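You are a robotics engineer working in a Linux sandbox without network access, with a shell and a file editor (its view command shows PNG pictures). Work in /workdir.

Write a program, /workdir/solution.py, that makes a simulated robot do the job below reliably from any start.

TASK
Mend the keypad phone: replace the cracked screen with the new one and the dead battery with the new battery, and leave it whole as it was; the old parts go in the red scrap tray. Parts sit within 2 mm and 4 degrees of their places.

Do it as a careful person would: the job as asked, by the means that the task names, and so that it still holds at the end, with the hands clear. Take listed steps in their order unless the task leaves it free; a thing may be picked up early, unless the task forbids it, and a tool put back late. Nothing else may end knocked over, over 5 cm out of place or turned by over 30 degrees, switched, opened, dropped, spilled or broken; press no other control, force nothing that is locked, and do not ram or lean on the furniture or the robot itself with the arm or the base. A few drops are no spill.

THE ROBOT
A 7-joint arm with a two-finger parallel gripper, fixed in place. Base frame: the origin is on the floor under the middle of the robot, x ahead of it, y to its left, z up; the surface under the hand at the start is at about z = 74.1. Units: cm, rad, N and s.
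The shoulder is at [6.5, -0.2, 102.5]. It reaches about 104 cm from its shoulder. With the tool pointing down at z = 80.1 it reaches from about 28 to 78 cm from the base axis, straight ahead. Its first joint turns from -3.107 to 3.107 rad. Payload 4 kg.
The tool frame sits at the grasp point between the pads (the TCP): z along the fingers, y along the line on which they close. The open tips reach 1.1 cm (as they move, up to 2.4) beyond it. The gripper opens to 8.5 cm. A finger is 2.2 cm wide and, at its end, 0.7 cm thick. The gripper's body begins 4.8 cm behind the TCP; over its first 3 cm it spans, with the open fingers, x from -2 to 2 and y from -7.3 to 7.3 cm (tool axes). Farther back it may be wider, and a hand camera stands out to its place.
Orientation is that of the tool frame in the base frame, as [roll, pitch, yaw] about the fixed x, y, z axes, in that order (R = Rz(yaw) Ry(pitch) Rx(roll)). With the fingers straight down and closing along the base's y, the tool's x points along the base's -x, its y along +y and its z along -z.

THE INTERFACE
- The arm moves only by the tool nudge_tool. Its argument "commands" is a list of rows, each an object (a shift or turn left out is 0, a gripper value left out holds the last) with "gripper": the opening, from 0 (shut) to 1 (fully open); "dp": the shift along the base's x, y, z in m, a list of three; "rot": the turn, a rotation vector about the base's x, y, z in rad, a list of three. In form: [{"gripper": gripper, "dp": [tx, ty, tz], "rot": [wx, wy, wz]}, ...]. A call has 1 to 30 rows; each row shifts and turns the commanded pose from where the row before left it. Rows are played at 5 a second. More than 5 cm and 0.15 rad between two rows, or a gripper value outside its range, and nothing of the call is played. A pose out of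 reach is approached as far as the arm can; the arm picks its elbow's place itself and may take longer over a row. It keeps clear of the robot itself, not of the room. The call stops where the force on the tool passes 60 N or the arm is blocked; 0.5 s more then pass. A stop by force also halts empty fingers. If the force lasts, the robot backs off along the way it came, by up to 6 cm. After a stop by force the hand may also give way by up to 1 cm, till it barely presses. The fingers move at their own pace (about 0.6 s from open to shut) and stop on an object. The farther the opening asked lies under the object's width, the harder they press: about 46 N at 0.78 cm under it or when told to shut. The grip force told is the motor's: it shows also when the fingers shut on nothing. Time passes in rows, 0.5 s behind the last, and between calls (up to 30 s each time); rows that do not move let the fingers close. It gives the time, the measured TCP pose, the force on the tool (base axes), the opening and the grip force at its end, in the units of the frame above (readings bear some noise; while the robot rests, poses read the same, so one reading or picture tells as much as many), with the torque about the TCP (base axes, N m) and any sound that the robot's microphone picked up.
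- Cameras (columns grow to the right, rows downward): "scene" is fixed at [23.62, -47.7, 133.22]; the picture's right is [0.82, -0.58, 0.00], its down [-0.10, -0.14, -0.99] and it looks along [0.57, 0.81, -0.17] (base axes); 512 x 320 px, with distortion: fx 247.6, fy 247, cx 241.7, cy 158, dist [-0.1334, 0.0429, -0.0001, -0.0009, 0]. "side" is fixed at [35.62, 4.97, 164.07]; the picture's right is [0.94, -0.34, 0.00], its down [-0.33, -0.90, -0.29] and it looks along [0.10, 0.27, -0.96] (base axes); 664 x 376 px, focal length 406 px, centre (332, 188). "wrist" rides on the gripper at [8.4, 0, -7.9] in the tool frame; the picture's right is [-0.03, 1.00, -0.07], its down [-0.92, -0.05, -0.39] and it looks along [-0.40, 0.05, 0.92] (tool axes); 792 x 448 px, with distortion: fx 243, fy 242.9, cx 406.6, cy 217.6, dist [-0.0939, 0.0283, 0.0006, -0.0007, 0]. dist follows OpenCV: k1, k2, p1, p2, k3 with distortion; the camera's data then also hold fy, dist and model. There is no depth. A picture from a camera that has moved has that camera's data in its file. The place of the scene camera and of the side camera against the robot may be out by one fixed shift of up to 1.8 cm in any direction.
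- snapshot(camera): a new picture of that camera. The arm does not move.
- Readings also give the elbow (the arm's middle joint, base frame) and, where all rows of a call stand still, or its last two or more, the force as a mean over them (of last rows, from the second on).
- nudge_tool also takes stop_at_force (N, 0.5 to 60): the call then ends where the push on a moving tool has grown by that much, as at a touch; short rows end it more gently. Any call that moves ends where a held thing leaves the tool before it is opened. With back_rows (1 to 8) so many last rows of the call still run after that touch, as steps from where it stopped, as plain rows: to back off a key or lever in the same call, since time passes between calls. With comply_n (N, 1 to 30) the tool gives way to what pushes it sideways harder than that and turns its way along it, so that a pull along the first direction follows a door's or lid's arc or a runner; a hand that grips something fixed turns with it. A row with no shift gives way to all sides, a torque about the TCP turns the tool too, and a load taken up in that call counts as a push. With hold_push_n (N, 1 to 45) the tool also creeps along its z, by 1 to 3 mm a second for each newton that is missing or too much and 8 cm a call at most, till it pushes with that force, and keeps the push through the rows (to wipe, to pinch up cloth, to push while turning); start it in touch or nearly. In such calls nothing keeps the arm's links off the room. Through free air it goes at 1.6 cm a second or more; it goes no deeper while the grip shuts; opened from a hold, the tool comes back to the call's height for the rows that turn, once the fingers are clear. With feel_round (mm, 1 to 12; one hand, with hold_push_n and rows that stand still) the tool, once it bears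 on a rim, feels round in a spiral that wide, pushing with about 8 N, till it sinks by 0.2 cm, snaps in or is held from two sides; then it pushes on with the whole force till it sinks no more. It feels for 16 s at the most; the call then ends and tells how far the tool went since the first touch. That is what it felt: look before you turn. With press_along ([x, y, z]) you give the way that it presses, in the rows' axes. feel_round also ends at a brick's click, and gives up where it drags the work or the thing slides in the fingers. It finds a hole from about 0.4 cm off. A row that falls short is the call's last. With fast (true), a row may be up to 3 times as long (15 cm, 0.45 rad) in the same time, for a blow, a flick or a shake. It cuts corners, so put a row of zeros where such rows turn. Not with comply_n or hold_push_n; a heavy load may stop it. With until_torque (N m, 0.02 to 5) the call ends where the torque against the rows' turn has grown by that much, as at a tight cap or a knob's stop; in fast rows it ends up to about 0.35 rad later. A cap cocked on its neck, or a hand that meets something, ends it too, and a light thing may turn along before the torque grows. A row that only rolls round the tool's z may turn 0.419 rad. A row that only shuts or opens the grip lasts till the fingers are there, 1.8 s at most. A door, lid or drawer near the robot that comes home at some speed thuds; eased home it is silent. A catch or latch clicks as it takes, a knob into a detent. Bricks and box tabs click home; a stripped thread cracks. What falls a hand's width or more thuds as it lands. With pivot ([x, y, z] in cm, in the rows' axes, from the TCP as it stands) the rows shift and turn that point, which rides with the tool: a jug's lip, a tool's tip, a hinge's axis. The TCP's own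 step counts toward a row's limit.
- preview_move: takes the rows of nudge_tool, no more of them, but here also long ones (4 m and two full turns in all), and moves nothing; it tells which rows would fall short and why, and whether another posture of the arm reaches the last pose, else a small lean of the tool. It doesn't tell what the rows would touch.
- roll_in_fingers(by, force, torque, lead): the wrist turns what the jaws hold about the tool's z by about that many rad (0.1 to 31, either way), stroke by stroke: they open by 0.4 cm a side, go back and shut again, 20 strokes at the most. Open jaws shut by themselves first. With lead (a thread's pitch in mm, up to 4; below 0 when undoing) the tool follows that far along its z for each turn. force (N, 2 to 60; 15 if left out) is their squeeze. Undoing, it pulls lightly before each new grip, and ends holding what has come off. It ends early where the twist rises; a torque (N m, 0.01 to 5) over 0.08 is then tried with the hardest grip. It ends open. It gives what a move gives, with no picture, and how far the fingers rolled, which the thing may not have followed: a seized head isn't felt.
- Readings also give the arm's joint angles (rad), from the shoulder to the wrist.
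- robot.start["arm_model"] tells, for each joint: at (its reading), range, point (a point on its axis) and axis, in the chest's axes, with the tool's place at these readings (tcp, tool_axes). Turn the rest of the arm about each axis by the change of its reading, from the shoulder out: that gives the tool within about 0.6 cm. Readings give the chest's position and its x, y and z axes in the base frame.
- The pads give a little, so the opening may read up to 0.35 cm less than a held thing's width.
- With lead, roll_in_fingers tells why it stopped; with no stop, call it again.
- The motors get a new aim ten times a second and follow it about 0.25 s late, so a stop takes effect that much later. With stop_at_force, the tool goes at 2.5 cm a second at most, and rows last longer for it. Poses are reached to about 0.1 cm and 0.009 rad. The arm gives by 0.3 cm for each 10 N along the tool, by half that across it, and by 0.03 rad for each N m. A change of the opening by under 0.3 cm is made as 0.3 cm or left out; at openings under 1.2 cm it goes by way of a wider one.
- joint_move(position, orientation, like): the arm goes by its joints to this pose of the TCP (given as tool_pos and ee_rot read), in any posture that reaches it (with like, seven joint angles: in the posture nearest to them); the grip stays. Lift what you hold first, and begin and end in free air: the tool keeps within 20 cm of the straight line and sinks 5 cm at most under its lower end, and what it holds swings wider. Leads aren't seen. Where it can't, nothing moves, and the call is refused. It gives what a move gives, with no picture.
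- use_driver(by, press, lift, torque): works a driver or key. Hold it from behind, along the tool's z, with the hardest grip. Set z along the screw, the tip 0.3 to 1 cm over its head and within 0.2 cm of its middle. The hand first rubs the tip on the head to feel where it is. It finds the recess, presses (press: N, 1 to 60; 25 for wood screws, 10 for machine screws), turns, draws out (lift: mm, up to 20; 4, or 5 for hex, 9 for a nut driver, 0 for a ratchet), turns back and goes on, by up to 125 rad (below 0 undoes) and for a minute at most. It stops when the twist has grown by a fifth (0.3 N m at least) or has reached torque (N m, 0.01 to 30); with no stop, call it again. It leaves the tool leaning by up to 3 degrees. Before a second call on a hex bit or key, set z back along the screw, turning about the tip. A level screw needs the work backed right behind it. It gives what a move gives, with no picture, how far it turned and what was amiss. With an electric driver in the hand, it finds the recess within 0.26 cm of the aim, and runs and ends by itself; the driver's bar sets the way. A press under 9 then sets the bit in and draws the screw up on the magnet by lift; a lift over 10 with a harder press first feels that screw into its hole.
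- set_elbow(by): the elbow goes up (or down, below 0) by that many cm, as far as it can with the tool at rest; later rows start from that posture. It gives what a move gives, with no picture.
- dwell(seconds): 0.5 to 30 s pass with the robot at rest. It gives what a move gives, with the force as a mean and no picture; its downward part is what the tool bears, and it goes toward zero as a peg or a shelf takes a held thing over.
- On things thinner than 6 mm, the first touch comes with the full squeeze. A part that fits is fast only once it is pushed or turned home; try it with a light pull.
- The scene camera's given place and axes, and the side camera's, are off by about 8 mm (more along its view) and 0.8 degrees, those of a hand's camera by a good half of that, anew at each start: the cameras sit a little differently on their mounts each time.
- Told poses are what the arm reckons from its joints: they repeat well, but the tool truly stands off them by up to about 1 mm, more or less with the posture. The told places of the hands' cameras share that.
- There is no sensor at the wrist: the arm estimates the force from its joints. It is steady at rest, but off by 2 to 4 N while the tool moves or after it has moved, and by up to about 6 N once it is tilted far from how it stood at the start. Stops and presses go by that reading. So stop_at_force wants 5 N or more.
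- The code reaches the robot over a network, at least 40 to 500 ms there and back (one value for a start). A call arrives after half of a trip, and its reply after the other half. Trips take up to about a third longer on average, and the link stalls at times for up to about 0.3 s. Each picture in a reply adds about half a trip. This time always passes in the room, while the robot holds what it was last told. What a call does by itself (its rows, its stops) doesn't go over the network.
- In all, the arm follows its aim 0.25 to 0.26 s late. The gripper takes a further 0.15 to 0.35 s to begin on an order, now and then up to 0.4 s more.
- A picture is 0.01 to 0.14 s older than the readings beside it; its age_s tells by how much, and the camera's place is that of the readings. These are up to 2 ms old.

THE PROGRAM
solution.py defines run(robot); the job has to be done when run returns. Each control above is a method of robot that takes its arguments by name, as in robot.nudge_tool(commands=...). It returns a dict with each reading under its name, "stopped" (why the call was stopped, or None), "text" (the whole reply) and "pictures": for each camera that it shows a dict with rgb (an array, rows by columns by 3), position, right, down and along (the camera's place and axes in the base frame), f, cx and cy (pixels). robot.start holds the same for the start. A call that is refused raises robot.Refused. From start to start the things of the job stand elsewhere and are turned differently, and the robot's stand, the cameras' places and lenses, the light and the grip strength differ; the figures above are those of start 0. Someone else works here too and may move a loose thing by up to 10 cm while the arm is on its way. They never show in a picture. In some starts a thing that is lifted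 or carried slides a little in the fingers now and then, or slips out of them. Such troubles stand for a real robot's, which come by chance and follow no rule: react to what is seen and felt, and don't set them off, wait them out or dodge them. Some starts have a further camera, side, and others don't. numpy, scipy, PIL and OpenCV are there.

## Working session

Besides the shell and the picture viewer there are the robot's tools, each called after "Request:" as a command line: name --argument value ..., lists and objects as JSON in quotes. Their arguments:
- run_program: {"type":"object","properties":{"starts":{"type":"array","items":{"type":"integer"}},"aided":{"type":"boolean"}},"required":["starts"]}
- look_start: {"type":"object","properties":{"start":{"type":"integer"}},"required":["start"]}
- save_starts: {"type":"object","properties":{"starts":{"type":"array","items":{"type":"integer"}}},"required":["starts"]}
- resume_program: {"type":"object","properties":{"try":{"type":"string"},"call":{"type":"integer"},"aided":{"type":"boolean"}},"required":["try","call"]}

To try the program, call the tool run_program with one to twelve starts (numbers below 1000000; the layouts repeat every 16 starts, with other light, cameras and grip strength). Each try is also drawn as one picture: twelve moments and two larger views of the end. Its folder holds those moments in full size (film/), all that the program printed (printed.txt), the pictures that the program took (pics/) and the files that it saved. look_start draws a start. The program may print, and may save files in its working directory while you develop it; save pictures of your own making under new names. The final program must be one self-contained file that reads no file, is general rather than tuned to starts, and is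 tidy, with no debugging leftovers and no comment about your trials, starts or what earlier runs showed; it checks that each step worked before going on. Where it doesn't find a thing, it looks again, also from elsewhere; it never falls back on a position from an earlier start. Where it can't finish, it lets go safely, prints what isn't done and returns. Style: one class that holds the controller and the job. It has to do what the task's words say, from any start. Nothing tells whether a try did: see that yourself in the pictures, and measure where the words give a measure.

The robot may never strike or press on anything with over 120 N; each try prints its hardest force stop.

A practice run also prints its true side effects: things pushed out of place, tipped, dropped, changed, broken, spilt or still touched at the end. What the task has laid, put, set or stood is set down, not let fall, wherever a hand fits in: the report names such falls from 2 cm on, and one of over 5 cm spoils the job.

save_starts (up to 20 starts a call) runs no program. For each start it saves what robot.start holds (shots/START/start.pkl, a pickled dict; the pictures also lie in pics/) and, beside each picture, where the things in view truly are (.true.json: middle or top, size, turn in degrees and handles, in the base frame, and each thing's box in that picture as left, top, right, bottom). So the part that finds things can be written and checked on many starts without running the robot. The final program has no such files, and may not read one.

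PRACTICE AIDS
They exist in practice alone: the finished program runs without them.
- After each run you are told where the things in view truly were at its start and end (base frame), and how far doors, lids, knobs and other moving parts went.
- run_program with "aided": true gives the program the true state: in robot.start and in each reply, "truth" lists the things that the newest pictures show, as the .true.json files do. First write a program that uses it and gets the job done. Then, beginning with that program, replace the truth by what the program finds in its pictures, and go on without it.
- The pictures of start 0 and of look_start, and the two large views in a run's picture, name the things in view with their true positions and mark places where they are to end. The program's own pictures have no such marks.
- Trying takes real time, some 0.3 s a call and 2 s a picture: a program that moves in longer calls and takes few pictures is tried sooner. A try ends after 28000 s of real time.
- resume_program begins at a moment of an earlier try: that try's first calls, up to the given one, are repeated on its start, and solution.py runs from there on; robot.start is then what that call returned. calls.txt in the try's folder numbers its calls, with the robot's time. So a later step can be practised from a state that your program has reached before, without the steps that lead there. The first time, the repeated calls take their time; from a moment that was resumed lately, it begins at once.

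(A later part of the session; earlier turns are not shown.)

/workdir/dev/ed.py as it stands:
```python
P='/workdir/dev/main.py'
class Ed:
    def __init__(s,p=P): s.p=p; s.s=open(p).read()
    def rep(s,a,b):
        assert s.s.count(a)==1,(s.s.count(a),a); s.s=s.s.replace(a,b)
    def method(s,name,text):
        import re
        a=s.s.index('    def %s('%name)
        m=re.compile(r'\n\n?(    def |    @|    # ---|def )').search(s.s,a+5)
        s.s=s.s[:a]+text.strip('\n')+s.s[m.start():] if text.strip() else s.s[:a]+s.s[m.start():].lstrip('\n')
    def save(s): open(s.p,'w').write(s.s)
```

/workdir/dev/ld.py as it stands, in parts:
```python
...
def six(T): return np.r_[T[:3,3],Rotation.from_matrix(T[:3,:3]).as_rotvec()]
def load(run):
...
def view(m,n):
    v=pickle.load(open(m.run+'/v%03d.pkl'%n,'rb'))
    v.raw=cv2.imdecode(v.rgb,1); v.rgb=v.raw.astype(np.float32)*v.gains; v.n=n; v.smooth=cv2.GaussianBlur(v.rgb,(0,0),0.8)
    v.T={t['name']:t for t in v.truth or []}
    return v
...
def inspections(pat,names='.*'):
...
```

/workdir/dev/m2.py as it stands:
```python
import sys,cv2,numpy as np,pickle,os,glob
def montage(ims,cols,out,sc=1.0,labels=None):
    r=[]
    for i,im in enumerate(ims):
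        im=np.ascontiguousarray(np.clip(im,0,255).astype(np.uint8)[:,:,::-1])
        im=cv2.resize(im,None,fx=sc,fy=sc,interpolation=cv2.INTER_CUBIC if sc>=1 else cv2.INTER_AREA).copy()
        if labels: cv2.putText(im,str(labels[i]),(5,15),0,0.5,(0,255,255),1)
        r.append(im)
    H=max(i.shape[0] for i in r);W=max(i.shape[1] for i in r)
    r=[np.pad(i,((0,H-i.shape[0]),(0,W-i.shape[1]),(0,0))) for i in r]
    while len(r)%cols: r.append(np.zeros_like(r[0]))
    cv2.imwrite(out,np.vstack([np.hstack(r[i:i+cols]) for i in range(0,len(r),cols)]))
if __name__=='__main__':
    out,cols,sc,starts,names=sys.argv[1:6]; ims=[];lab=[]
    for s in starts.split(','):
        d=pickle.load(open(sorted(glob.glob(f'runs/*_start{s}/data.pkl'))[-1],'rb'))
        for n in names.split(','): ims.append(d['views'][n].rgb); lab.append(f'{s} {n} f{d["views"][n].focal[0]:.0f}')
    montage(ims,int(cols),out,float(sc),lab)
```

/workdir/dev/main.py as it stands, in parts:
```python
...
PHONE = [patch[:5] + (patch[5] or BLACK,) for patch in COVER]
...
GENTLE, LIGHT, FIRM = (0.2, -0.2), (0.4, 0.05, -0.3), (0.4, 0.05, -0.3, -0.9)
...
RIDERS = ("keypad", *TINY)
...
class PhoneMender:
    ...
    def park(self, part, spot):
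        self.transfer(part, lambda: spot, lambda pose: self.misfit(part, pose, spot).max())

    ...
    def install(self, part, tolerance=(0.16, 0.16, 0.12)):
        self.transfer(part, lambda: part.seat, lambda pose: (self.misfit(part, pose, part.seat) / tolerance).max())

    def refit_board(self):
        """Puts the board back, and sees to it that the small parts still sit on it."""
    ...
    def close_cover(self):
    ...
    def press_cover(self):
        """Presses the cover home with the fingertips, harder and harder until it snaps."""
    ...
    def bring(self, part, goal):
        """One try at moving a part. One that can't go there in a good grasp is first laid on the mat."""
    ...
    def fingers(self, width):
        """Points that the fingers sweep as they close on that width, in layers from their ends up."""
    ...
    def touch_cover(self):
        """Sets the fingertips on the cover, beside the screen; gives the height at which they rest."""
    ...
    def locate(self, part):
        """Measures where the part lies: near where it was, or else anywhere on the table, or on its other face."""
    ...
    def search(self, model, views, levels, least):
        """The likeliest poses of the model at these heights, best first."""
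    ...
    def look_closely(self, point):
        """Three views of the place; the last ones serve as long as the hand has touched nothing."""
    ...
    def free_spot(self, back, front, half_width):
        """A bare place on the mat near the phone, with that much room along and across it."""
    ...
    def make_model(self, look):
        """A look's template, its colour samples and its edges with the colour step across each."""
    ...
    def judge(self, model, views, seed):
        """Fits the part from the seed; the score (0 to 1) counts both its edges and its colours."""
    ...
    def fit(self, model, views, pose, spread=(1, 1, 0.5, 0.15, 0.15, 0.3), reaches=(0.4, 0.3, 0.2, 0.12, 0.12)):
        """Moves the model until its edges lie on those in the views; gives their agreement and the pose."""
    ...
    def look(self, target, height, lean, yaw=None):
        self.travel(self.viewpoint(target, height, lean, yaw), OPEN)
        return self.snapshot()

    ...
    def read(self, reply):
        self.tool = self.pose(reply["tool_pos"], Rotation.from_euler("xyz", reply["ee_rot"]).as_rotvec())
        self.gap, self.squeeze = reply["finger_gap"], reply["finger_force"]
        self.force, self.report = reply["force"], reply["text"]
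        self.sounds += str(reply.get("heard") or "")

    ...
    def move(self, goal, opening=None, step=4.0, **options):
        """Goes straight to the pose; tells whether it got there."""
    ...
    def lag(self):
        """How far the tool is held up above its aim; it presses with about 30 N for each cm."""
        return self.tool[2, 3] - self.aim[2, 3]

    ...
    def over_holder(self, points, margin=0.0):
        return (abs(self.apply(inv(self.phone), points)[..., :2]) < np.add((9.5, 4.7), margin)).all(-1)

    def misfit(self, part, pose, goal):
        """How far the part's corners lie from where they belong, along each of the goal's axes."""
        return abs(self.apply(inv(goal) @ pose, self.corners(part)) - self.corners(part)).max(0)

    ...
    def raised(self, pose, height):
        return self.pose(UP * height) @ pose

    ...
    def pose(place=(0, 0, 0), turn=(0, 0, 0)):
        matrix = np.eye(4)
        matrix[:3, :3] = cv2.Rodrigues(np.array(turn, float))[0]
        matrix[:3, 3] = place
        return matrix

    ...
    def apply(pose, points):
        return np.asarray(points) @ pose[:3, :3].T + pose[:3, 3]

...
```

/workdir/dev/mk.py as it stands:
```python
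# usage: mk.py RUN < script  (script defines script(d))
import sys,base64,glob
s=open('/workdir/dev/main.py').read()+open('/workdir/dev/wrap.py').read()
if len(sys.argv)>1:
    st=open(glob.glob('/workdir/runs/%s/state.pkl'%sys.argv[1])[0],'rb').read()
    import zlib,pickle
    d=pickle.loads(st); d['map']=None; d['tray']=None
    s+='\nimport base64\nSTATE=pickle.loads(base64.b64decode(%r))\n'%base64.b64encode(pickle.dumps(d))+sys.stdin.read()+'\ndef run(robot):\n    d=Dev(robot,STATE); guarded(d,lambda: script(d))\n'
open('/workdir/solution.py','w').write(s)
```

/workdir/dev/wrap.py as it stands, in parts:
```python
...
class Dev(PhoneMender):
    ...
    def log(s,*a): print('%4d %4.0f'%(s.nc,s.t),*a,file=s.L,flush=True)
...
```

View /workdir/tmp/a.png

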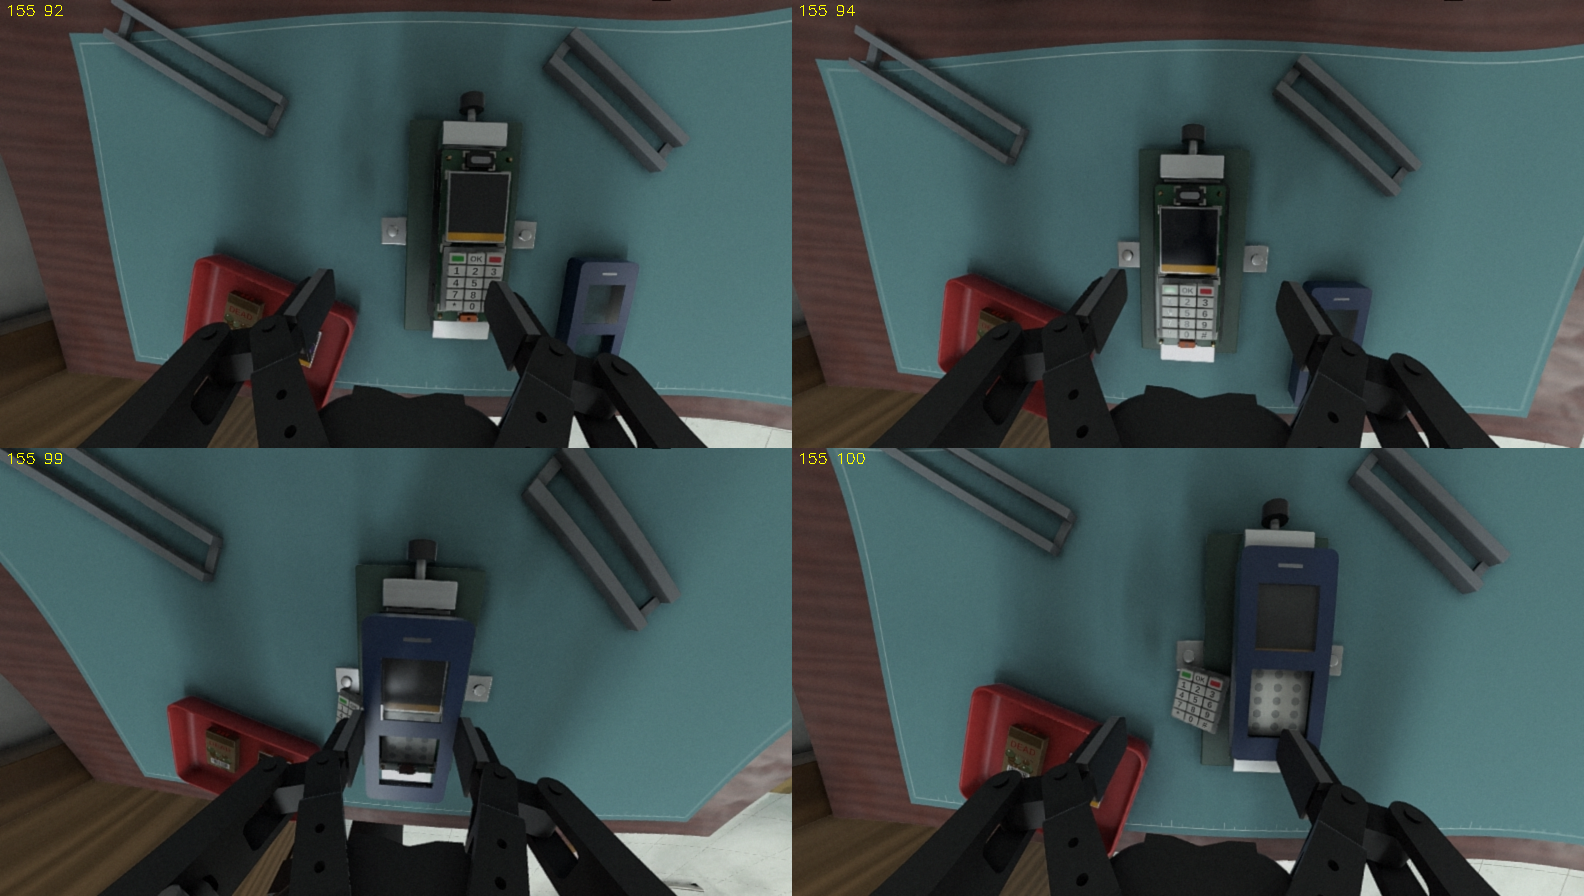

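```bash
cd /workdir/dev; grep -h "EVENT" ../runs/0[2-4]*/log.txt | grep -i cover | cut -c11-80 | sort | uniq -c | sort -rn | head -40; grep -l "pecks cover" ../runs/*/log.txt; grep "EVENT slid" ../runs/*/log.txt | cut -c9-100
cat > t1.py <<'E'
from ld import *
from itertools import product
m=load('048_start155'); v=view(m,99); part=m.parts['cover']; exp=v.tool@v.held
t=v.T.get('front cover'); print(t); print(six(exp), m.apply(exp,(0,0,part.size[2]/2)))
for up in (0,-0.4,-0.8,-1.2):
  for pitch in (0,-0.1,0.1):
    s,p=m.fit(part.model,[v],exp@m.pose((0,0,up),(0,pitch,0)),(0.3,0.03,0.02,0,0.05,0)); print(up,pitch,'%.2f'%s,six(inv(exp)@p))
E
python t1.py
```

```text
      1 EVENT slid cover [-0.07 -0.75  0.02]
      1 EVENT slid cover [ 0.11 -0.62  0.03]
      1 EVENT slid cover [ 0.01 -0.76  0.01]
      1 EVENT pecks cover 8
      1 EVENT pecks cover 2
      1 EVENT miss cover
      1 EVENT gone cover
      1 EVENT BAD front cover [ 14.1 -27.8  -3.4] 0.0 0
      1 EVENT BAD front cover [ 13.3 -28.2  -3.4] 0.0 0
      1 EVENT BAD front cover [  8.3 -10.2  -3.4] 1.0 0
      1 EVENT BAD front cover [  5.5 -12.2  -3.4] 0.0 0
../runs/015_start63/log.txt
../runs/015_start65/log.txt
../runs/016_start65/log.txt
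../runs/047_start54/log.txt
../runs/048_start155/log.txt
012_start32/log.txt: 341   360 EVENT slid board [-0.04  0.19  0.08]
012_start35/log.txt: 353   375 EVENT slid board [-0.15 -0.08 -0.  ]
012_start37/log.txt: 351   362 EVENT slid board [-0.05 -0.18 -0.04]
013_start49/log.txt: 199   249 EVENT slid board [-0.12 -0.04  0.02]
013_start49/log.txt: 367   453 EVENT slid board [-0.16 -0.06  0.02]
013_start50/log.txt: 461   492 EVENT slid new screen [ 0.12  0.18 -0.01]
013_start51/log.txt:  76    80 EVENT slid cover [-0.1   0.05  0.04]
013_start52/log.txt: 314   373 EVENT slid new battery [-0.15 -0.11  0.01]
013_start53/log.txt: 358   376 EVENT slid board [-0.18 -0.01  0.01]
013_start54/log.txt: 310   332 EVENT slid dead battery [ 0.12  0.19 -0.03]
013_start54/log.txt: 416   446 EVENT slid board [-0.14 -0.12 -0.04]
013_start56/log.txt: 139   186 EVENT slid cracked screen [0.45 0.39 0.05]
013_start56/log.txt: 360   465 EVENT slid board [-0.36 -0.21  0.04]
013_start57/log.txt: 200   211 EVENT slid board [-0.14 -0.03  0.01]
013_start57/log.txt: 367   380 EVENT slid board [-0.16 -0.04  0.03]
015_start51/log.txt:  70    82 EVENT slid cover [-0.05 -0.73  0.02]
015_start63/log.txt: 528   568 EVENT slid cover [-0.05 -0.46  0.05]
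016_start54/log.txt: 296  329 EVENT slid new battery [-0.06 -0.42  0.01]
016_start65/log.txt: 193  281 EVENT slid board [-0.03 -0.25 -0.06]
030_start65/log.txt: 105  954 EVENT slid keypad [-0.18 -0.4   0.11]
033_start101/log.txt: 513  516 EVENT slid cover [-0.07 -0.75  0.02]
034_start117/log.txt: 292  452 EVENT slid new battery [-0.14 -0.43  0.01]
034_start117/log.txt: 461  709 EVENT slid cover [ 0.01 -0.76  0.01]
048_start155/log.txt: 510  661 EVENT slid cover [ 0.11 -0.62  0.03]
{'name': 'front cover', 'centre': [39.3, 48.8, 80.0], 'size': [5.4, 12.3, 1.7], 'yaw': -33.0, 'tilt': 1, 'foot_top_z': [79.1, 80.9]}
[39.288 48.704 80.078 -0.001  0.002  1.002] [39.288 48.706 80.916]
0 0 0.55 [ 0.344 -0.011 -0.041 -0.    -0.006 -0.   ]
0 -0.1 0.49 [-0.246 -0.088 -0.089 -0.    -0.075 -0.   ]
0 0.1 0.58 [ 0.006  0.132 -0.096 -0.     0.139 -0.   ]
-0.4 0 0.67 [ 0.076  0.169 -0.502  0.     0.05  -0.   ]
-0.4 -0.1 0.52 [-0.3    0.072 -0.608 -0.    -0.065  0.   ]
-0.4 0.1 0.54 [ 0.048  0.165 -0.424  0.     0.07  -0.   ]
-0.8 0 0.70 [-0.008  0.046 -0.903  0.     0.047 -0.   ]
-0.8 -0.1 0.56 [-0.176  0.146 -0.916 -0.    -0.062 -0.   ]
-0.8 0.1 0.66 [-0.091  0.034 -0.798  0.     0.088 -0.   ]
-1.2 0 0.83 [ 0.063  0.055 -1.068  0.     0.003 -0.   ]
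-1.2 -0.1 0.83 [ 0.058  0.055 -1.076  0.     0.004 -0.   ]
-1.2 0.1 0.76 [-0.039  0.054 -1.009  0.     0.049 -0.   ]
```

```bash
cd /workdir/dev; cat > e.py <<'E'
from ed import Ed
e=Ed()
e.rep('(0, 0.25), FIRM, 2.9)','(0, 0.25), FIRM, 3.7)')
e.rep('''# and the height in the phone at which it can pass in and out sideways.''','''# and the height in the phone at which it can pass in and out sideways, even if it sags in the fingers.''')
e.rep('''        self.sounds = ""
        self.read(robot.start)''','''        self.sounds, self.touches = "", 0
        self.read(robot.start)''')
e.rep('''lambda: self.park(parts["cover"], self.free_spot(-7, 12.5, 4))),''','''self.open_cover),''')
e.rep('''    def park_board(self):''','''    def open_cover(self):
        self.park(self.parts["cover"], self.free_spot(-7, 12.5, 4))

    def park_board(self):''')
e.rep('''        play = self.raised(board.pose, board.seat[2, 3] - board.pose[2, 3]) @ inv(board.seat)
        for name in (*RIDERS, "new screen"):
            self.parts[name].seat = play @ self.parts[name].seat
''','''        frame = self.raised(board.pose, self.phone[2, 3] - board.pose[2, 3])
        for name in (*RIDERS, "new screen"):
            self.parts[name].seat = frame @ self.parts[name].place
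''')
e.method('close_cover','''    def close_cover(self):
        """The cover hides whatever it knocks out of place, so unless it goes on smoothly it comes off again."""
        cover = self.parts["cover"]
        for attempt in range(6):
            if self.over_holder(cover.pose[:3, 3], 2):
                self.open_cover()
            self.refit_board()
            self.install(self.parts["new screen"])
            self.locate(cover)
            self.sounds, self.touches = "", 0
            self.bring(cover, cover.seat)
            seated = self.misfit(cover, self.locate(cover), cover.seat).max() < 0.25 + 0.04 * attempt
            if seated and 0 < self.touches <= 1 + 3 * attempt and self.press_cover() and self.looks_whole():
                return
        raise RuntimeError("the phone doesn't close as it should")
''')
e.method('press_cover','''    def press_cover(self):
        """Presses the cover home with the fingertips, harder and harder until it has snapped."""
        self.touch_cover()
        while "snap" not in self.sounds and self.force[2] < 48 and self.lag() < 5:
            if not self.move(self.raised(self.aim, -0.2)):
                break
        self.move(self.tool, step=0.5)
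        self.move(self.raised(self.tool, 2), step=0.5)
        return "snap" in self.sounds

    def looks_whole(self):
        """Whether the cover and the keys show where they did at first."""
        self.close_views = []
        score, pose = self.judge(self.make_model(PHONE), self.look_closely(self.phone[:3, 3]), self.phone)
        return score > 0.6 and self.misfit(self.parts["cover"], pose, self.phone).max() < 0.25
''')
e.rep('''        seeds = [expected @ self.pose((along, 0, up), (0, pitch, 0))
                 for along, up, pitch in product((0, -0.6, 0.6), (0, -0.4), (0, -0.2, 0.2))]''','''        sags = np.arange(0, part.size[2] - part.grip[1] + 0.1, 0.4)
        seeds = [expected @ self.pose((along, 0, -sag), (0, pitch, 0))
                 for along, sag, pitch in product((0, -0.6, 0.6), sags, (0, -0.2, 0.2))]''')
e.rep('''        self.move(self.raised(tool, -0.17), step=0.12)
''','''        self.move(self.raised(tool, -0.17), step=0.12)
        self.touches += 1
''')
e.rep('''            front, seat = self.make_model(look), self.phone @ self.pose(np.multiply(place, self.scale))
            self.parts[name] = SimpleNamespace(
                name=name, model=front, front=front, back=self.make_model(look[:1]), size=front.size * self.scale,
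                seat=seat, grip=grip, closing=closing, lane=lane, pose=None if name.startswith("new") else seat)''','''            front, place = self.make_model(look), self.pose(np.multiply(place, self.scale))
            self.parts[name] = SimpleNamespace(
                name=name, model=front, front=front, back=self.make_model(look[:1]), size=front.size * self.scale,
                place=place, seat=self.phone @ place, pose=None if name.startswith("new") else self.phone @ place,
                grip=grip, closing=closing, lane=lane)''')
e.save()
E
python e.py
cat > t2.py <<'E'
from ld import *
import main
last={}
for r,m,part,ns,pose,k in inspections('0[34][3-8]_*','cover'):
    if k=='seat': last[r]=(m,part,ns,pose)
for r,(m,part,ns,pose) in last.items():
    if ns[0]<40: continue
    try: vs=[view(m,n) for n in ns]
    except FileNotFoundError: continue
    s,p=m.judge(m.make_model(main.PHONE),vs,m.phone)
    print(r,'%.2f'%s,m.misfit(part,p,m.phone),'cover z %.2f'%(inv(m.phone)@pose)[2,3])
E
python t2.py; grep -n -B14 -A22 "DROP" ../runs/048_start160/log.txt | cut -c1-200
```

```text
033_start100 0.80 [0.011 0.034 0.048] cover z 0.10
033_start101 0.85 [0.062 0.051 0.056] cover z 0.10
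033_start102 0.84 [0.037 0.028 0.073] cover z 0.13
033_start103 0.86 [0.039 0.012 0.062] cover z 0.07
033_start104 0.87 [0.015 0.059 0.106] cover z 0.12
033_start105 0.87 [0.032 0.027 0.064] cover z 0.09
033_start106 0.88 [0.015 0.029 0.072] cover z 0.10
033_start107 0.87 [0.03  0.025 0.081] cover z 0.10
033_start108 0.84 [0.039 0.039 0.017] cover z 0.07
033_start109 0.88 [0.024 0.02  0.07 ] cover z 0.12
033_start110 0.86 [0.047 0.053 0.091] cover z 0.10
033_start111 0.85 [0.039 0.045 0.028] cover z 0.09
034_start112 0.83 [0.073 0.04  0.069] cover z 0.11
034_start113 0.85 [0.027 0.043 0.064] cover z 0.12
034_start114 0.88 [0.046 0.003 0.049] cover z 0.10
034_start115 0.89 [0.029 0.009 0.049] cover z 0.08
034_start116 0.83 [0.04  0.015 0.056] cover z 0.10
034_start117 0.85 [0.063 0.035 0.05 ] cover z 0.11
034_start118 0.89 [0.021 0.005 0.077] cover z 0.11
034_start119 0.87 [0.004 0.032 0.066] cover z 0.10
034_start120 0.87 [0.035 0.057 0.006] cover z 0.00
034_start121 0.86 [0.02  0.032 0.099] cover z 0.12
034_start122 0.82 [0.008 0.059 0.072] cover z 0.09
034_start123 0.87 [0.056 0.024 0.049] cover z 0.08
035_start124 0.87 [0.022 0.05  0.056] cover z 0.11
035_start125 0.88 [0.047 0.038 0.095] cover z 0.13
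035_start126 0.89 [0.041 0.041 0.072] cover z 0.12
035_start127 0.87 [0.04  0.05  0.086] cover z 0.14
035_start128 0.75 [0.053 0.078 0.072] cover z 0.13
035_start129 0.91 [0.026 0.048 0.065] cover z 0.11
035_start130 0.89 [0.044 0.007 0.091] cover z 0.12
035_start131 0.86 [0.029 0.03  0.059] cover z 0.12
035_start132 0.85 [0.026 0.028 0.102] cover z 0.13
035_start133 0.86 [0.021 0.059 0.128] cover z 0.15
035_start134 0.85 [0.035 0.039 0.085] cover z 0.08
035_start135 0.87 [0.045 0.071 0.09 ] cover z 0.10
037_start136 0.83 [0.057 0.044 0.05 ] cover z 0.09
037_start137 0.89 [0.046 0.032 0.083] cover z 0.12
037_start138 0.83 [0.076 0.045 0.096] cover z 0.15
037_start139 0.87 [0.055 0.012 0.069] cover z 0.10
037_start140 0.89 [0.04  0.042 0.069] cover z 0.09
037_start141 0.81 [0.046 0.049 0.014] cover z 0.09
037_start142 0.80 [0.01  0.017 0.109] cover z 0.11
037_start143 0.91 [0.038 0.042 0.131] cover z 0.14
037_start144 0.88 [0.002 0.017 0.085] cover z 0.12
037_start145 0.83 [0.052 0.024 0.076] cover z 0.13
037_start146 0.84 [0.058 0.029 0.082] cover z 0.13
037_start148 0.84 [0.067 0.054 0.106] cover z 0.15
047_start54 0.87 [0.044 0.022 0.067] cover z 0.10
048_start149 0.86 [0.016 0.02  0.013] cover z -0.02
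048_start150 0.88 [0.014 0.028 0.06 ] cover z 0.10
048_start151 0.90 [0.041 0.031 0.069] cover z 0.09
048_start152 0.85 [0.008 0.024 0.006] cover z -0.01
048_start153 0.88 [0.01  0.027 0.093] cover z 0.11
048_start154 0.86 [0.065 0.068 0.055] cover z 0.09
048_start155 0.49 [0.02  0.009 0.04 ] cover z -0.03
048_start156 0.86 [0.038 0.036 0.099] cover z 0.13
048_start157 0.84 [0.02  0.056 0.072] cover z 0.12
048_start158 0.89 [0.039 0.012 0.009] cover z 0.06
048_start159 0.82 [0.017 0.047 0.023] cover z 0.02
048_start160 0.85 [0.023 0.041 0.074] cover z 0.11
47- 379  448 inspect microphone True views [70, 71, 72] first 0.92 best 0.92 seat [-0.009 -0.011 -0.019  0.     0.     0.036] h 4.38 moved [-0.01 -0.01 -0.02] true [ 0.03 -0.04 -0.06] 0
48- 388  455 inspect earpiece True views [73, 74, 75] first 0.85 best 0.85 seat [ 0.023 -0.044 -0.009  0.     0.    -0.004] h 4.39 moved [ 0.02 -0.04 -0.01] true [ 0.02 -0.   -0.09] 0
49- 409  492 inspect new screen False views [80, 81, 82] first 0.00 best 0.00
50- 418  503 inspect new screen True views [83, 84, 85] first 0.96 best 0.96 out [ -6.594 -14.64   -3.662  -0.075  -0.319  -0.403] h 0.74 moved [0.17 0.05 0.33] true [-0.02 -0.01 -0.03] 17
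51- 418  503 grasp new screen [ 0.  -0.1  0. ] cost 5.6 [ 0.03 -0.    2.46  0.    0.1   0.  ]
52- 431  519 pick new screen True view 86 gap-w -0.03 ff 17.9 lag 0.00 [-1.4, 0.1, 0.8]
53- 431  519 carry new screen to [ 2.26 -0.02  0.98  0.    0.   -0.  ]
54- 436  526 held new screen view 87 first 0.72 [0.05 0.05 0.   0.   0.01 0.  ] best 0.72 [0.05 0.05 0.   0.   0.01 0.  ]
55- 442  532   peck [ 0.06 -0.02  0.28  0.01 -0.01  0.  ] [-3.6, -2.2, 7.3]
56- 446  538   peck [ 0.3  -0.02  0.35  0.01 -0.01  0.  ] [-1.0, -1.3, 8.5]
57- 454  546   peck [ 0.    0.03  0.17 -0.   -0.01  0.  ] [-1.2, -1.3, 4.8]
58- 460  553   peck [ 0.05  0.09  0.27  0.   -0.01  0.  ] [-2.5, -3.2, 6.7]
59- 468  562   peck [ 0.05 -0.12  0.26  0.   -0.01  0.  ] [-1.9, -3.5, 6.2]
60- 476  571   peck [ 0.36 -0.03  0.38  0.   -0.01 -0.  ] [-1.1, -1.3, 6.9]
61: 484  581 EVENT DROP@484
62- 484  581 stopped in row 7: the held thing left the tool; the commanded pose is now the measured one [-0.3, -1.4, 3.0] [ 2.24 -0.07  3.91] [0.834, 0.857, 0.108, 1.319, -0.093, 1.059, 0.091] 3.33
63- 484  581   peck [-0.08 -0.04  0.49  0.   -0.01  0.  ] [-0.3, -1.4, 3.0]
64- 484  581 insert new screen
65- 484  581 EVENT pecks new screen 7
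66- 497  593 inspect new screen True views [88, 89, 90] first 0.95 best 0.95 seat [ 0.024  0.053 -0.028  0.     0.    -0.003] h 4.37 moved [ 0.06  0.11 -0.51] true [ 0.04  0.01 -0.08] 0
67- 506  601 inspect cover True views [91, 92, 93] first 0.86 best 0.86 out [  6.977 -14.012  -3.534  -0.     -0.     -1.599] h 0.00 moved [ 0.   -0.02  0.  ] true [ 0.02 -0.02 -0.12] 0
68- 506  601 grasp cover [0 0 0] cost 7.7 [-0.    0.    2.27  0.    0.   -0.  ]
69- 517  616 pick cover True view 94 gap-w -0.04 ff 27.1 lag -0.07 [-1.3, -1.4, 0.2]
70- 517  616 carry cover to [ 0.   -0.    0.12  0.    0.    0.  ]
71- 522  625 held cover view 95 first 0.92 [ 0.    0.02  0.   -0.    0.    0.  ] best 0.92 [ 0.    0.02  0.   -0.    0.    0.  ]
72- 529  634   peck [-0.02  0.01  0.01  0.01 -0.   -0.  ] [-2.2, -1.1, 2.7]
73- 529  634 insert cover
74- 543  646 inspect cover True views [96, 97, 98] first 0.86 best 0.86 seat [-0.009  0.016 -0.004  0.     0.     0.004] h 3.53 moved [ 0.01  0.01 -0.01] true [-0.   -0.03 -0.09] 0
75- 556  659 touch_cover dz 0.100 [-1.1, -0.9, 6.0]
76- 560  663 heard snap [-4.3, -4.1, 16.8]
77- 572  676 inspect cracked screen True views [99, 100, 101] first 0.87 best 0.87 out [-3.377 18.605 -4.079  0.     0.     0.815] h 0.32 moved [ 0.    0.01 -0.02] true [-0.01  0.02 -0.13] 0
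78- 584  687 inspect dead battery True views [103, 104, 105] first 0.92 best 0.92 out [-4.442 22.352 -3.045  0.     0.     0.811] h 0.37 moved [-0.02 -0.    0.01] true [-0.05  0.01 -0.11] 0
```

```bash
cd /workdir/dev; cat > t3.py <<'E'
import re,glob,numpy as np
np.set_printoptions(precision=3,suppress=True,linewidth=200)
for name in ('microphone','earpiece','keypad','board','new screen','new battery'):
    X=[]
    for f in glob.glob('/workdir/runs/0[34][3-8]_start1??/log.txt'):
        L=[l for l in open(f) if 'inspect '+name+' True' in l and ' seat ' in l]
        if L: X.append(np.array(re.search(r'seat \[(.*?)\]',L[-1])[1].split(),float))
    X=np.array(X); print(name,len(X)); print(' mean',X.mean(0),'\n std ',X.std(0),'\n min ',X.min(0),'\n max ',X.max(0))
E
python t3.py; python mk.py; grep -n "microphone\|centre\|EVENT" ../runs/047_start54/log.txt | cut -c1-220
```

```text
microphone 60
 mean [-0.017 -0.006  0.011  0.     0.    -0.006] 
 std  [0.029 0.03  0.04  0.    0.    0.038] 
 min  [-0.074 -0.076 -0.08   0.     0.    -0.116] 
 max  [0.068 0.042 0.107 0.    0.    0.075]
earpiece 60
 mean [-0.019  0.005  0.002  0.     0.     0.001] 
 std  [0.026 0.031 0.04  0.    0.    0.008] 
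 min  [-0.077 -0.073 -0.088  0.     0.    -0.034] 
 max  [0.023 0.07  0.115 0.    0.    0.017]
keypad 60
 mean [ 0.011 -0.007  0.007  0.     0.    -0.001] 
 std  [0.029 0.033 0.031 0.    0.    0.007] 
 min  [-0.061 -0.088 -0.071  0.     0.    -0.02 ] 
 max  [0.059 0.072 0.083 0.    0.    0.014]
board 60
 mean [-0.005 -0.003 -0.012  0.     0.     0.001] 
 std  [0.023 0.024 0.028 0.    0.    0.004] 
 min  [-0.055 -0.056 -0.086  0.     0.    -0.007] 
 max  [0.04  0.044 0.051 0.    0.    0.008]
new screen 61
 mean [ 0.007 -0.006  0.009  0.     0.     0.001] 
 std  [0.044 0.041 0.033 0.    0.    0.005] 
 min  [-0.1   -0.092 -0.087  0.     0.    -0.013] 
 max  [0.093 0.072 0.096 0.    0.    0.012]
new battery 60
 mean [-0.014 -0.001 -0.032  0.     0.    -0.001] 
 std  [0.031 0.027 0.029 0.    0.    0.003] 
 min  [-0.085 -0.06  -0.125  0.     0.    -0.011] 
 max  [0.05  0.045 0.026 0.    0.    0.009]
3:  30  838 inspect microphone True views [7, 8, 9] first 0.31 best 0.89 seat [-0.12  -0.453  0.16   0.     0.     0.113] h 4.56 moved [-0.12 -0.45  0.16] true [-0.04  0.11 -0.09] 21
4:  52  862 inspect microphone True views [10, 11, 12] first 0.35 best 0.94 seat [-0.12  -0.061  0.131  0.     0.     0.05 ] h 4.54 moved [ 0.04  0.39 -0.03] true [-0.1   0.   -0.02] 11
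6:  61  872 EVENT miss earpiece
12: 102  936 EVENT DROP@102
33: 213 1064 EVENT pecks cover 2
```

Request:
run_program --starts '[155,161,162,163,164,165,166,167,168,169,170,171]' --aided true

```text
start 155: the program ran to its end; ended at 799 s after 551 calls; force stops 0; side effects: none; picture: runs/049_start155/film.png
truly, at the start (base frame, cm): new battery middle [59.7, 48.1, 75.4], turned -55.0 degrees; new screen middle [55.0, 54.4, 75.4], turned -54.0 degrees; keypad middle [38.0, 46.6, 78.9], turned -32.0 degrees; front cover middle [39.4, 48.8, 78.4], turned -32.0 degrees; cracked screen middle [40.6, 50.6, 78.7], turned -32.0 degrees; scrap tray top [19.0, 49.5, 74.5], turned -52.0 degrees
truly, at the end (base frame, cm): new battery middle [39.0, 48.1, 77.9], turned -33.0 degrees; new screen middle [40.6, 50.6, 78.7], turned -32.0 degrees; main board middle [39.5, 48.8, 78.5], turned -32.0 degrees; keypad middle [38.1, 46.5, 78.9], turned -32.0 degrees; earpiece middle [42.2, 53.1, 78.7], turned -32.0 degrees; microphone middle [36.6, 44.2, 78.7], turned -32.0 degrees; front cover middle [46.1, 35.1, 75.0], turned -32.0 degrees; cracked screen middle [20.9, 47.1, 74.7], turned -52.0 degrees; dead battery middle [17.1, 51.9, 74.9], turned -51.0 degrees; scrap tray top [19.0, 49.5, 74.5], turned -52.0 degrees; red scrap tray middle [19.0, 49.5, 75.3], turned -52.0 degrees; parts rest middle [27.0, 73.1, 74.7], turned -63.0 degrees
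Stopped: the board is not to be found. Not done: close the cover, check the scrap tray.
cpu 150 picks 7 miss board|miss board|miss board|miss board|miss board|miss board|miss board|miss board|BAD front cover [  6.7 -13.7  -3.4] 0.0 0

start 161: the program ran to its end; ended at 718 s after 508 calls; force stops 0; side effects: none; picture: runs/049_start161/film.png
truly, at the start (base frame, cm): new battery middle [61.7, 34.1, 75.1], turned -27.0 degrees; new screen middle [55.1, 37.4, 75.0], turned -27.0 degrees; keypad middle [51.6, 47.4, 79.0], turned -49.0 degrees; front cover middle [53.6, 49.2, 78.4], turned -49.0 degrees; cracked screen middle [55.3, 50.6, 78.8], turned -49.0 degrees; scrap tray top [38.7, 58.0, 74.5], turned -78.0 degrees
truly, at the end (base frame, cm): new battery middle [53.0, 48.7, 77.9], turned -49.0 degrees; new screen middle [55.3, 50.6, 78.8], turned -49.0 degrees; main board middle [53.6, 49.1, 78.6], turned -49.0 degrees; keypad middle [51.6, 47.3, 79.0], turned -49.0 degrees; earpiece middle [57.6, 52.6, 78.8], turned -49.0 degrees; microphone middle [49.5, 45.5, 78.8], turned -49.0 degrees; front cover middle [71.6, 31.7, 75.0], turned -49.0 degrees; cracked screen middle [38.1, 61.0, 74.8], turned 12.0 degrees; dead battery middle [39.3, 55.2, 74.9], turned 11.0 degrees; scrap tray top [38.7, 58.0, 74.5], turned -78.0 degrees; spares rest middle [59.1, 30.4, 74.7], turned -52.0 degrees
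Stopped: the board is not to be found. Not done: close the cover, check the scrap tray.
cpu 117 picks 7 miss board|miss board|BAD front cover [ 18.  -17.5  -3.4] 0.0 0

start 162: the program ran to its end; ended at 855 s after 529 calls; force stops 0; side effects: none; picture: runs/049_start162/film.png
truly, at the start (base frame, cm): new battery middle [65.1, 41.0, 74.1], turned -55.0 degrees; new screen middle [61.0, 47.1, 74.8], turned -56.0 degrees; keypad middle [42.3, 51.3, 78.7], turned -44.0 degrees; front cover middle [44.3, 53.4, 78.1], turned -44.0 degrees; cracked screen middle [46.0, 55.1, 78.4], turned -44.0 degrees; scrap tray top [16.1, 66.2, 74.1], turned -34.0 degrees; red scrap tray middle [16.1, 66.2, 75.0], turned -34.0 degrees
truly, at the end (base frame, cm): new battery middle [43.7, 52.8, 77.5], turned -44.0 degrees; new screen middle [46.0, 55.2, 78.4], turned -44.0 degrees; main board middle [44.4, 53.4, 78.2], turned -44.0 degrees; keypad middle [42.3, 51.4, 78.7], turned -44.0 degrees; earpiece middle [48.3, 57.6, 78.4], turned -44.0 degrees; microphone middle [40.2, 49.1, 78.4], turned -44.0 degrees; front cover middle [29.5, 56.6, 74.6], turned -43.0 degrees; cracked screen middle [18.6, 64.5, 74.4], turned -34.0 degrees; dead battery middle [13.4, 68.2, 74.5], turned -34.0 degrees; scrap tray top [16.1, 66.2, 74.1], turned -34.0 degrees; spares rest middle [58.8, 47.0, 74.2], turned -101.0 degrees
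Stopped: the board is not to be found. Not done: close the cover, check the scrap tray.
cpu 129 picks 8 DROP@131|carry failed cracked screen|miss board|miss board|miss board|miss board|BAD front cover [-14.8   3.2  -3.5] 1.0 0

start 163: the program ran to its end; ended at 641 s after 521 calls; force stops 0; side effects: none; picture: runs/049_start163/film.png
truly, at the start (base frame, cm): new battery middle [74.6, 19.9, 74.5], turned -57.0 degrees; new screen middle [70.3, 26.6, 73.3], turned -58.0 degrees; keypad middle [50.2, 41.2, 77.9], turned -54.0 degrees; front cover middle [52.2, 42.7, 77.3], turned -54.0 degrees; cracked screen middle [53.9, 44.0, 77.7], turned -54.0 degrees; scrap tray top [27.9, 60.9, 73.5], turned -51.0 degrees
truly, at the end (base frame, cm): new battery middle [51.7, 42.3, 76.9], turned -54.0 degrees; new screen middle [54.0, 44.0, 77.7], turned -54.0 degrees; main board middle [52.2, 42.8, 77.5], turned -53.0 degrees; keypad middle [50.2, 41.2, 77.9], turned -54.0 degrees; earpiece middle [56.3, 45.7, 77.7], turned -54.0 degrees; microphone middle [48.0, 39.6, 77.7], turned -53.0 degrees; front cover middle [56.7, 29.9, 73.9], turned -54.0 degrees; cracked screen middle [29.8, 58.7, 73.7], turned -52.0 degrees; dead battery middle [26.1, 63.5, 73.9], turned -51.0 degrees; scrap tray top [27.9, 60.9, 73.5], turned -51.0 degrees; red scrap tray middle [27.9, 60.9, 74.4], turned -51.0 degrees; parts rest middle [51.5, 61.9, 73.7], turned -62.0 degrees
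Stopped: the board is not to be found. Not done: close the cover, check the scrap tray.
cpu 139 picks 7 miss board|miss board|miss board|miss board|miss board|BAD front cover [  4.5 -12.8  -3.4] 0.0 0

start 164: the program ran to its end; ended at 632 s after 516 calls; force stops 0; side effects: none; picture: runs/049_start164/film.png
truly, at the start (base frame, cm): new battery middle [62.1, 7.0, 75.4], turned -56.0 degrees; new screen middle [57.9, 13.2, 76.1], turned -58.0 degrees; keypad middle [45.9, 28.4, 79.7], turned -56.0 degrees; front cover middle [48.0, 29.8, 79.2], turned -56.0 degrees; cracked screen middle [49.8, 31.0, 79.5], turned -56.0 degrees; scrap tray top [25.6, 45.4, 75.4], turned -71.0 degrees; red scrap tray middle [25.6, 45.4, 76.1], turned -71.0 degrees
truly, at the end (base frame, cm): new battery middle [47.4, 29.4, 78.7], turned -56.0 degrees; new screen middle [49.8, 31.0, 79.5], turned -57.0 degrees; main board middle [48.0, 29.8, 79.3], turned -57.0 degrees; keypad middle [45.9, 28.5, 79.7], turned -58.0 degrees; earpiece middle [52.2, 32.6, 79.5], turned -56.0 degrees; microphone middle [43.7, 26.9, 79.5], turned -56.0 degrees; front cover middle [47.0, 13.5, 75.8], turned -148.0 degrees; cracked screen middle [24.6, 48.2, 75.6], turned 19.0 degrees; dead battery middle [26.5, 42.7, 75.7], turned 18.0 degrees; scrap tray top [25.5, 45.4, 75.4], turned -71.0 degrees; spares rest middle [60.5, 14.3, 75.5], turned -109.0 degrees; leaflet middle [75.6, 41.3, 87.7], turned -57.0 degrees
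Stopped: the board is not to be found. Not done: close the cover, check the scrap tray.
cpu 124 picks 8 gone new screen|miss board|BAD front cover [ -1.  -16.3  -3.4] -92.0 0

start 165: the program ran to its end; ended at 604 s after 495 calls; force stops 0; side effects: none; picture: runs/049_start165/film.png
truly, at the start (base frame, cm): new battery middle [62.3, 20.6, 75.3], turned -35.0 degrees; new screen middle [55.8, 25.0, 74.3], turned -34.0 degrees; keypad middle [42.7, 39.7, 79.0], turned -45.0 degrees; front cover middle [44.8, 41.7, 78.4], turned -45.0 degrees; cracked screen middle [46.5, 43.4, 78.8], turned -45.0 degrees; scrap tray top [27.9, 54.6, 74.5], turned -61.0 degrees; red scrap tray middle [27.9, 54.6, 75.4], turned -61.0 degrees
truly, at the end (base frame, cm): new battery middle [44.2, 41.1, 77.9], turned -45.0 degrees; new screen middle [46.6, 43.5, 78.8], turned -45.0 degrees; main board middle [44.8, 41.7, 78.6], turned -45.0 degrees; keypad middle [42.8, 39.7, 79.0], turned -45.0 degrees; earpiece middle [48.9, 45.8, 78.8], turned -45.0 degrees; microphone middle [40.6, 37.5, 78.8], turned -45.0 degrees; front cover middle [51.3, 31.2, 75.0], turned -45.0 degrees; cracked screen middle [26.5, 57.3, 74.7], turned -61.0 degrees; dead battery middle [29.4, 52.0, 74.9], turned -60.0 degrees; scrap tray top [27.9, 54.6, 74.5], turned -61.0 degrees; spares rest middle [62.6, 25.0, 74.6], turned -60.0 degrees; leaflet middle [59.0, 62.5, 86.9], turned -49.0 degrees
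Stopped: the board is not to be found. Not done: close the cover, check the scrap tray.
cpu 129 picks 7 miss board|miss board|BAD front cover [  6.5 -10.5  -3.4] 0.0 0

start 166: the program ran to its end; ended at 650 s after 501 calls; force stops 0; side effects: none; picture: runs/049_start166/film.png
truly, at the start (base frame, cm): new battery middle [57.6, 13.3, 75.3], turned -86.0 degrees; new screen middle [56.9, 21.3, 76.1], turned -86.0 degrees; keypad middle [45.9, 41.3, 79.7], turned -48.0 degrees; front cover middle [47.9, 43.1, 79.2], turned -48.0 degrees; cracked screen middle [49.5, 44.6, 79.5], turned -48.0 degrees; scrap tray top [32.5, 51.7, 75.3], turned -25.0 degrees; red scrap tray middle [32.5, 51.7, 76.2], turned -25.0 degrees
truly, at the end (base frame, cm): new battery middle [47.3, 42.6, 78.7], turned -48.0 degrees; new screen middle [56.9, 21.3, 76.1], turned -86.0 degrees; main board middle [48.1, 43.3, 79.8], turned -48.0 degrees; keypad middle [46.2, 41.5, 80.2], turned -48.0 degrees; earpiece middle [52.0, 46.8, 80.0], turned -48.0 degrees; microphone middle [44.1, 39.6, 80.0], turned -48.0 degrees; front cover middle [55.8, 32.7, 75.8], turned -60.0 degrees; cracked screen middle [29.9, 53.0, 75.5], turned -25.0 degrees; dead battery middle [35.1, 50.6, 75.7], turned -25.0 degrees; scrap tray top [32.5, 51.7, 75.3], turned -25.0 degrees; red scrap tray middle [32.5, 51.7, 76.2], turned -25.0 degrees; spares rest middle [59.2, 18.9, 75.4], turned -34.0 degrees; parts rest middle [42.5, 63.9, 75.4], turned -48.0 degrees; leaflet middle [71.8, 57.5, 88.0], turned -35.0 degrees
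Stopped: the board doesn't get to its place. Not done: refit the board, fit the new screen, close the cover, check the scrap tray.
cpu 33 picks 12 pecks board 8|pick failed board|pick failed board|pick failed board|pick failed board|pick failed board|pick failed board|BAD front cover [  7.9 -10.4  -3.4] -12.0 0|BAD main board [0.2 0.2 0.5] 0.0 0|BAD keypad [0.3 0.2 0.5] 0.0 0|BAD microphone [0.3 0.2 0.5] 0.0 0|BAD earpiece [0.3 0.2 0.5] 0.0 0|BAD new screen [  7.4 -23.3  -3.4] -38.0 0

start 167: the program ran to its end; ended at 629 s after 497 calls; force stops 0; side effects: none; picture: runs/049_start167/film.png
truly, at the start (base frame, cm): new battery middle [64.5, 14.7, 73.6], turned -60.0 degrees; new screen middle [60.7, 21.5, 73.4], turned -60.0 degrees; keypad middle [51.5, 39.4, 78.0], turned -48.0 degrees; front cover middle [53.4, 41.2, 77.5], turned -48.0 degrees; cracked screen middle [55.0, 42.7, 77.8], turned -48.0 degrees; scrap tray top [33.5, 60.7, 73.6], turned -47.0 degrees; red scrap tray middle [33.5, 60.7, 74.5], turned -47.0 degrees
truly, at the end (base frame, cm): new battery middle [52.8, 40.7, 77.0], turned -47.0 degrees; new screen middle [55.0, 42.7, 77.8], turned -48.0 degrees; main board middle [53.4, 41.2, 77.6], turned -48.0 degrees; keypad middle [51.4, 39.5, 78.0], turned -48.0 degrees; earpiece middle [57.2, 44.7, 77.8], turned -48.0 degrees; microphone middle [49.4, 37.6, 77.8], turned -48.0 degrees; front cover middle [39.4, 46.1, 74.1], turned -48.0 degrees; cracked screen middle [35.6, 58.6, 73.8], turned -47.0 degrees; dead battery middle [31.5, 62.8, 74.0], turned -48.0 degrees; scrap tray top [33.5, 60.7, 73.6], turned -47.0 degrees; spares rest middle [57.4, 15.0, 73.7], turned -46.0 degrees; leaflet middle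 [68.3, 63.8, 86.0], turned -45.0 degrees
Stopped: the board is not to be found. Not done: close the cover, check the scrap tray.
cpu 116 picks 7 miss board|miss board|BAD front cover [-14.    4.9  -3.4] 0.0 0

start 168: the program ran to its end; ended at 717 s after 523 calls; force stops 0; side effects: none; picture: runs/049_start168/film.png
truly, at the start (base frame, cm): new battery middle [47.0, 22.5, 74.4], turned -22.0 degrees; new screen middle [39.6, 25.4, 75.2], turned -22.0 degrees; keypad middle [36.9, 37.8, 78.9], turned -45.0 degrees; front cover middle [38.9, 39.8, 78.3], turned -45.0 degrees; cracked screen middle [40.6, 41.4, 78.7], turned -45.0 degrees; scrap tray top [13.6, 55.8, 74.4], turned -31.0 degrees; red scrap tray middle [13.6, 55.8, 75.2], turned -31.0 degrees; parts rest middle [33.7, 56.7, 74.4], turned -64.0 degrees; spares rest middle [44.2, 29.5, 74.5], turned 29.0 degrees
truly, at the end (base frame, cm): new battery middle [38.3, 39.2, 77.8], turned -45.0 degrees; new screen middle [40.6, 41.5, 78.7], turned -45.0 degrees; main board middle [38.9, 39.7, 78.5], turned -45.0 degrees; keypad middle [36.9, 37.7, 78.9], turned -46.0 degrees; earpiece middle [42.9, 43.7, 78.7], turned -45.0 degrees; microphone middle [34.7, 35.6, 78.7], turned -45.0 degrees; front cover middle [55.9, 36.9, 74.9], turned -125.0 degrees; cracked screen middle [16.1, 54.3, 74.6], turned -32.0 degrees; dead battery middle [10.9, 57.5, 74.8], turned -31.0 degrees; scrap tray top [13.6, 55.8, 74.4], turned -31.0 degrees; spares rest middle [44.2, 29.5, 74.5], turned 29.0 degrees; leaflet middle [59.2, 59.6, 87.3], turned -37.0 degrees; parts rest middle [33.7, 56.7, 74.4], turned -64.0 degrees
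Stopped: the board is not to be found. Not done: close the cover, check the scrap tray.
cpu 124 picks 8 gone new battery|miss board|BAD front cover [17.  -2.9 -3.4] -80.0 0

start 169: the program ran to its end; ended at 589 s after 488 calls; force stops 0; side effects: none; picture: runs/049_start169/film.png
truly, at the start (base frame, cm): new battery middle [58.1, 20.9, 74.9], turned -34.0 degrees; new screen middle [50.1, 27.2, 75.0], turned -16.0 degrees; keypad middle [45.3, 36.4, 78.6], turned -43.0 degrees; front cover middle [47.0, 38.3, 78.1], turned -43.0 degrees; cracked screen middle [48.5, 39.9, 78.4], turned -43.0 degrees; scrap tray top [30.4, 42.4, 74.3], turned 1.0 degrees; spares rest middle [52.7, 26.6, 74.3], turned -20.0 degrees
truly, at the end (base frame, cm): new battery middle [46.5, 37.8, 77.6], turned -43.0 degrees; new screen middle [48.5, 39.9, 78.4], turned -43.0 degrees; main board middle [47.1, 38.4, 78.2], turned -43.0 degrees; keypad middle [45.2, 36.5, 78.6], turned -43.0 degrees; earpiece middle [50.5, 42.1, 78.4], turned -43.0 degrees; microphone middle [43.4, 34.4, 78.4], turned -43.0 degrees; front cover middle [62.1, 32.6, 74.7], turned -100.0 degrees; cracked screen middle [27.5, 42.4, 74.5], turned 1.0 degrees; dead battery middle [33.4, 42.6, 74.7], turned 2.0 degrees; scrap tray top [30.4, 42.4, 74.3], turned 1.0 degrees; spares rest middle [52.7, 26.6, 74.3], turned -20.0 degrees; red scrap tray middle [30.4, 42.4, 75.2], turned 1.0 degrees; leaflet middle [60.7, 59.6, 87.5], turned -44.0 degrees
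Stopped: the board is not to be found. Not done: close the cover, check the scrap tray.
cpu 122 picks 7 miss board|miss board|BAD front cover [15.1 -5.7 -3.4] -57.0 0

start 170: the program ran to its end; ended at 716 s after 499 calls; force stops 0; side effects: none; picture: runs/049_start170/film.png
truly, at the start (base frame, cm): new battery middle [72.8, 9.9, 75.6], turned -71.0 degrees; new screen middle [70.1, 17.5, 74.4], turned -71.0 degrees; keypad middle [64.4, 27.6, 79.1], turned -58.0 degrees; front cover middle [66.8, 29.2, 78.5], turned -58.0 degrees; cracked screen middle [68.9, 30.4, 78.9], turned -58.0 degrees; scrap tray top [51.9, 42.7, 74.5], turned -24.0 degrees; red scrap tray middle [51.9, 42.7, 75.4], turned -24.0 degrees
truly, at the end (base frame, cm): new battery middle [66.1, 28.7, 78.0], turned -58.0 degrees; new screen middle [68.9, 30.4, 78.9], turned -58.0 degrees; main board middle [66.9, 29.1, 78.7], turned -58.0 degrees; keypad middle [64.4, 27.6, 79.1], turned -57.0 degrees; earpiece middle [71.8, 32.2, 78.9], turned -58.0 degrees; microphone middle [61.8, 25.9, 78.9], turned -58.0 degrees; front cover middle [80.0, 0.8, 75.1], turned -58.0 degrees; cracked screen middle [54.5, 41.6, 74.8], turned -24.0 degrees; dead battery middle [49.5, 44.0, 75.0], turned -24.0 degrees; scrap tray top [51.9, 42.8, 74.5], turned -24.0 degrees; spares rest middle [73.3, 10.1, 74.6], turned -108.0 degrees; leaflet middle [96.0, 35.3, 86.9], turned -64.0 degrees
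Stopped: the board is not to be found. Not done: close the cover, check the scrap tray.
cpu 113 picks 7 miss board|miss board|BAD front cover [ 13.2 -28.4  -3.4] 0.0 0

start 171: the program ran to its end; ended at 637 s after 494 calls; force stops 0; side effects: none; picture: runs/049_start171/film.png
truly, at the start (base frame, cm): new battery middle [59.7, 48.1, 75.4], turned -55.0 degrees; new screen middle [55.0, 54.4, 75.4], turned -54.0 degrees; keypad middle [38.0, 46.6, 78.9], turned -32.0 degrees; front cover middle [39.4, 48.8, 78.4], turned -32.0 degrees; cracked screen middle [40.6, 50.6, 78.7], turned -32.0 degrees; scrap tray top [19.0, 49.5, 74.5], turned -52.0 degrees
truly, at the end (base frame, cm): new battery middle [39.0, 48.1, 77.9], turned -32.0 degrees; new screen middle [40.6, 50.6, 78.7], turned -32.0 degrees; main board middle [39.4, 48.7, 78.5], turned -32.0 degrees; keypad middle [38.0, 46.5, 78.9], turned -33.0 degrees; earpiece middle [42.2, 53.1, 78.7], turned -32.0 degrees; microphone middle [36.5, 44.2, 78.7], turned -32.0 degrees; front cover middle [46.2, 35.1, 75.0], turned -33.0 degrees; cracked screen middle [20.9, 47.2, 74.7], turned -51.0 degrees; dead battery middle [17.0, 51.9, 74.9], turned -52.0 degrees; scrap tray top [19.0, 49.5, 74.5], turned -52.0 degrees; spares rest middle [56.0, 51.4, 74.6], turned -69.0 degrees; red scrap tray middle [19.0, 49.5, 75.3], turned -52.0 degrees
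Stopped: the board is not to be found. Not done: close the cover, check the scrap tray.
cpu 116 picks 7 miss board|miss board|BAD front cover [  6.8 -13.7  -3.4] -1.0 0
```

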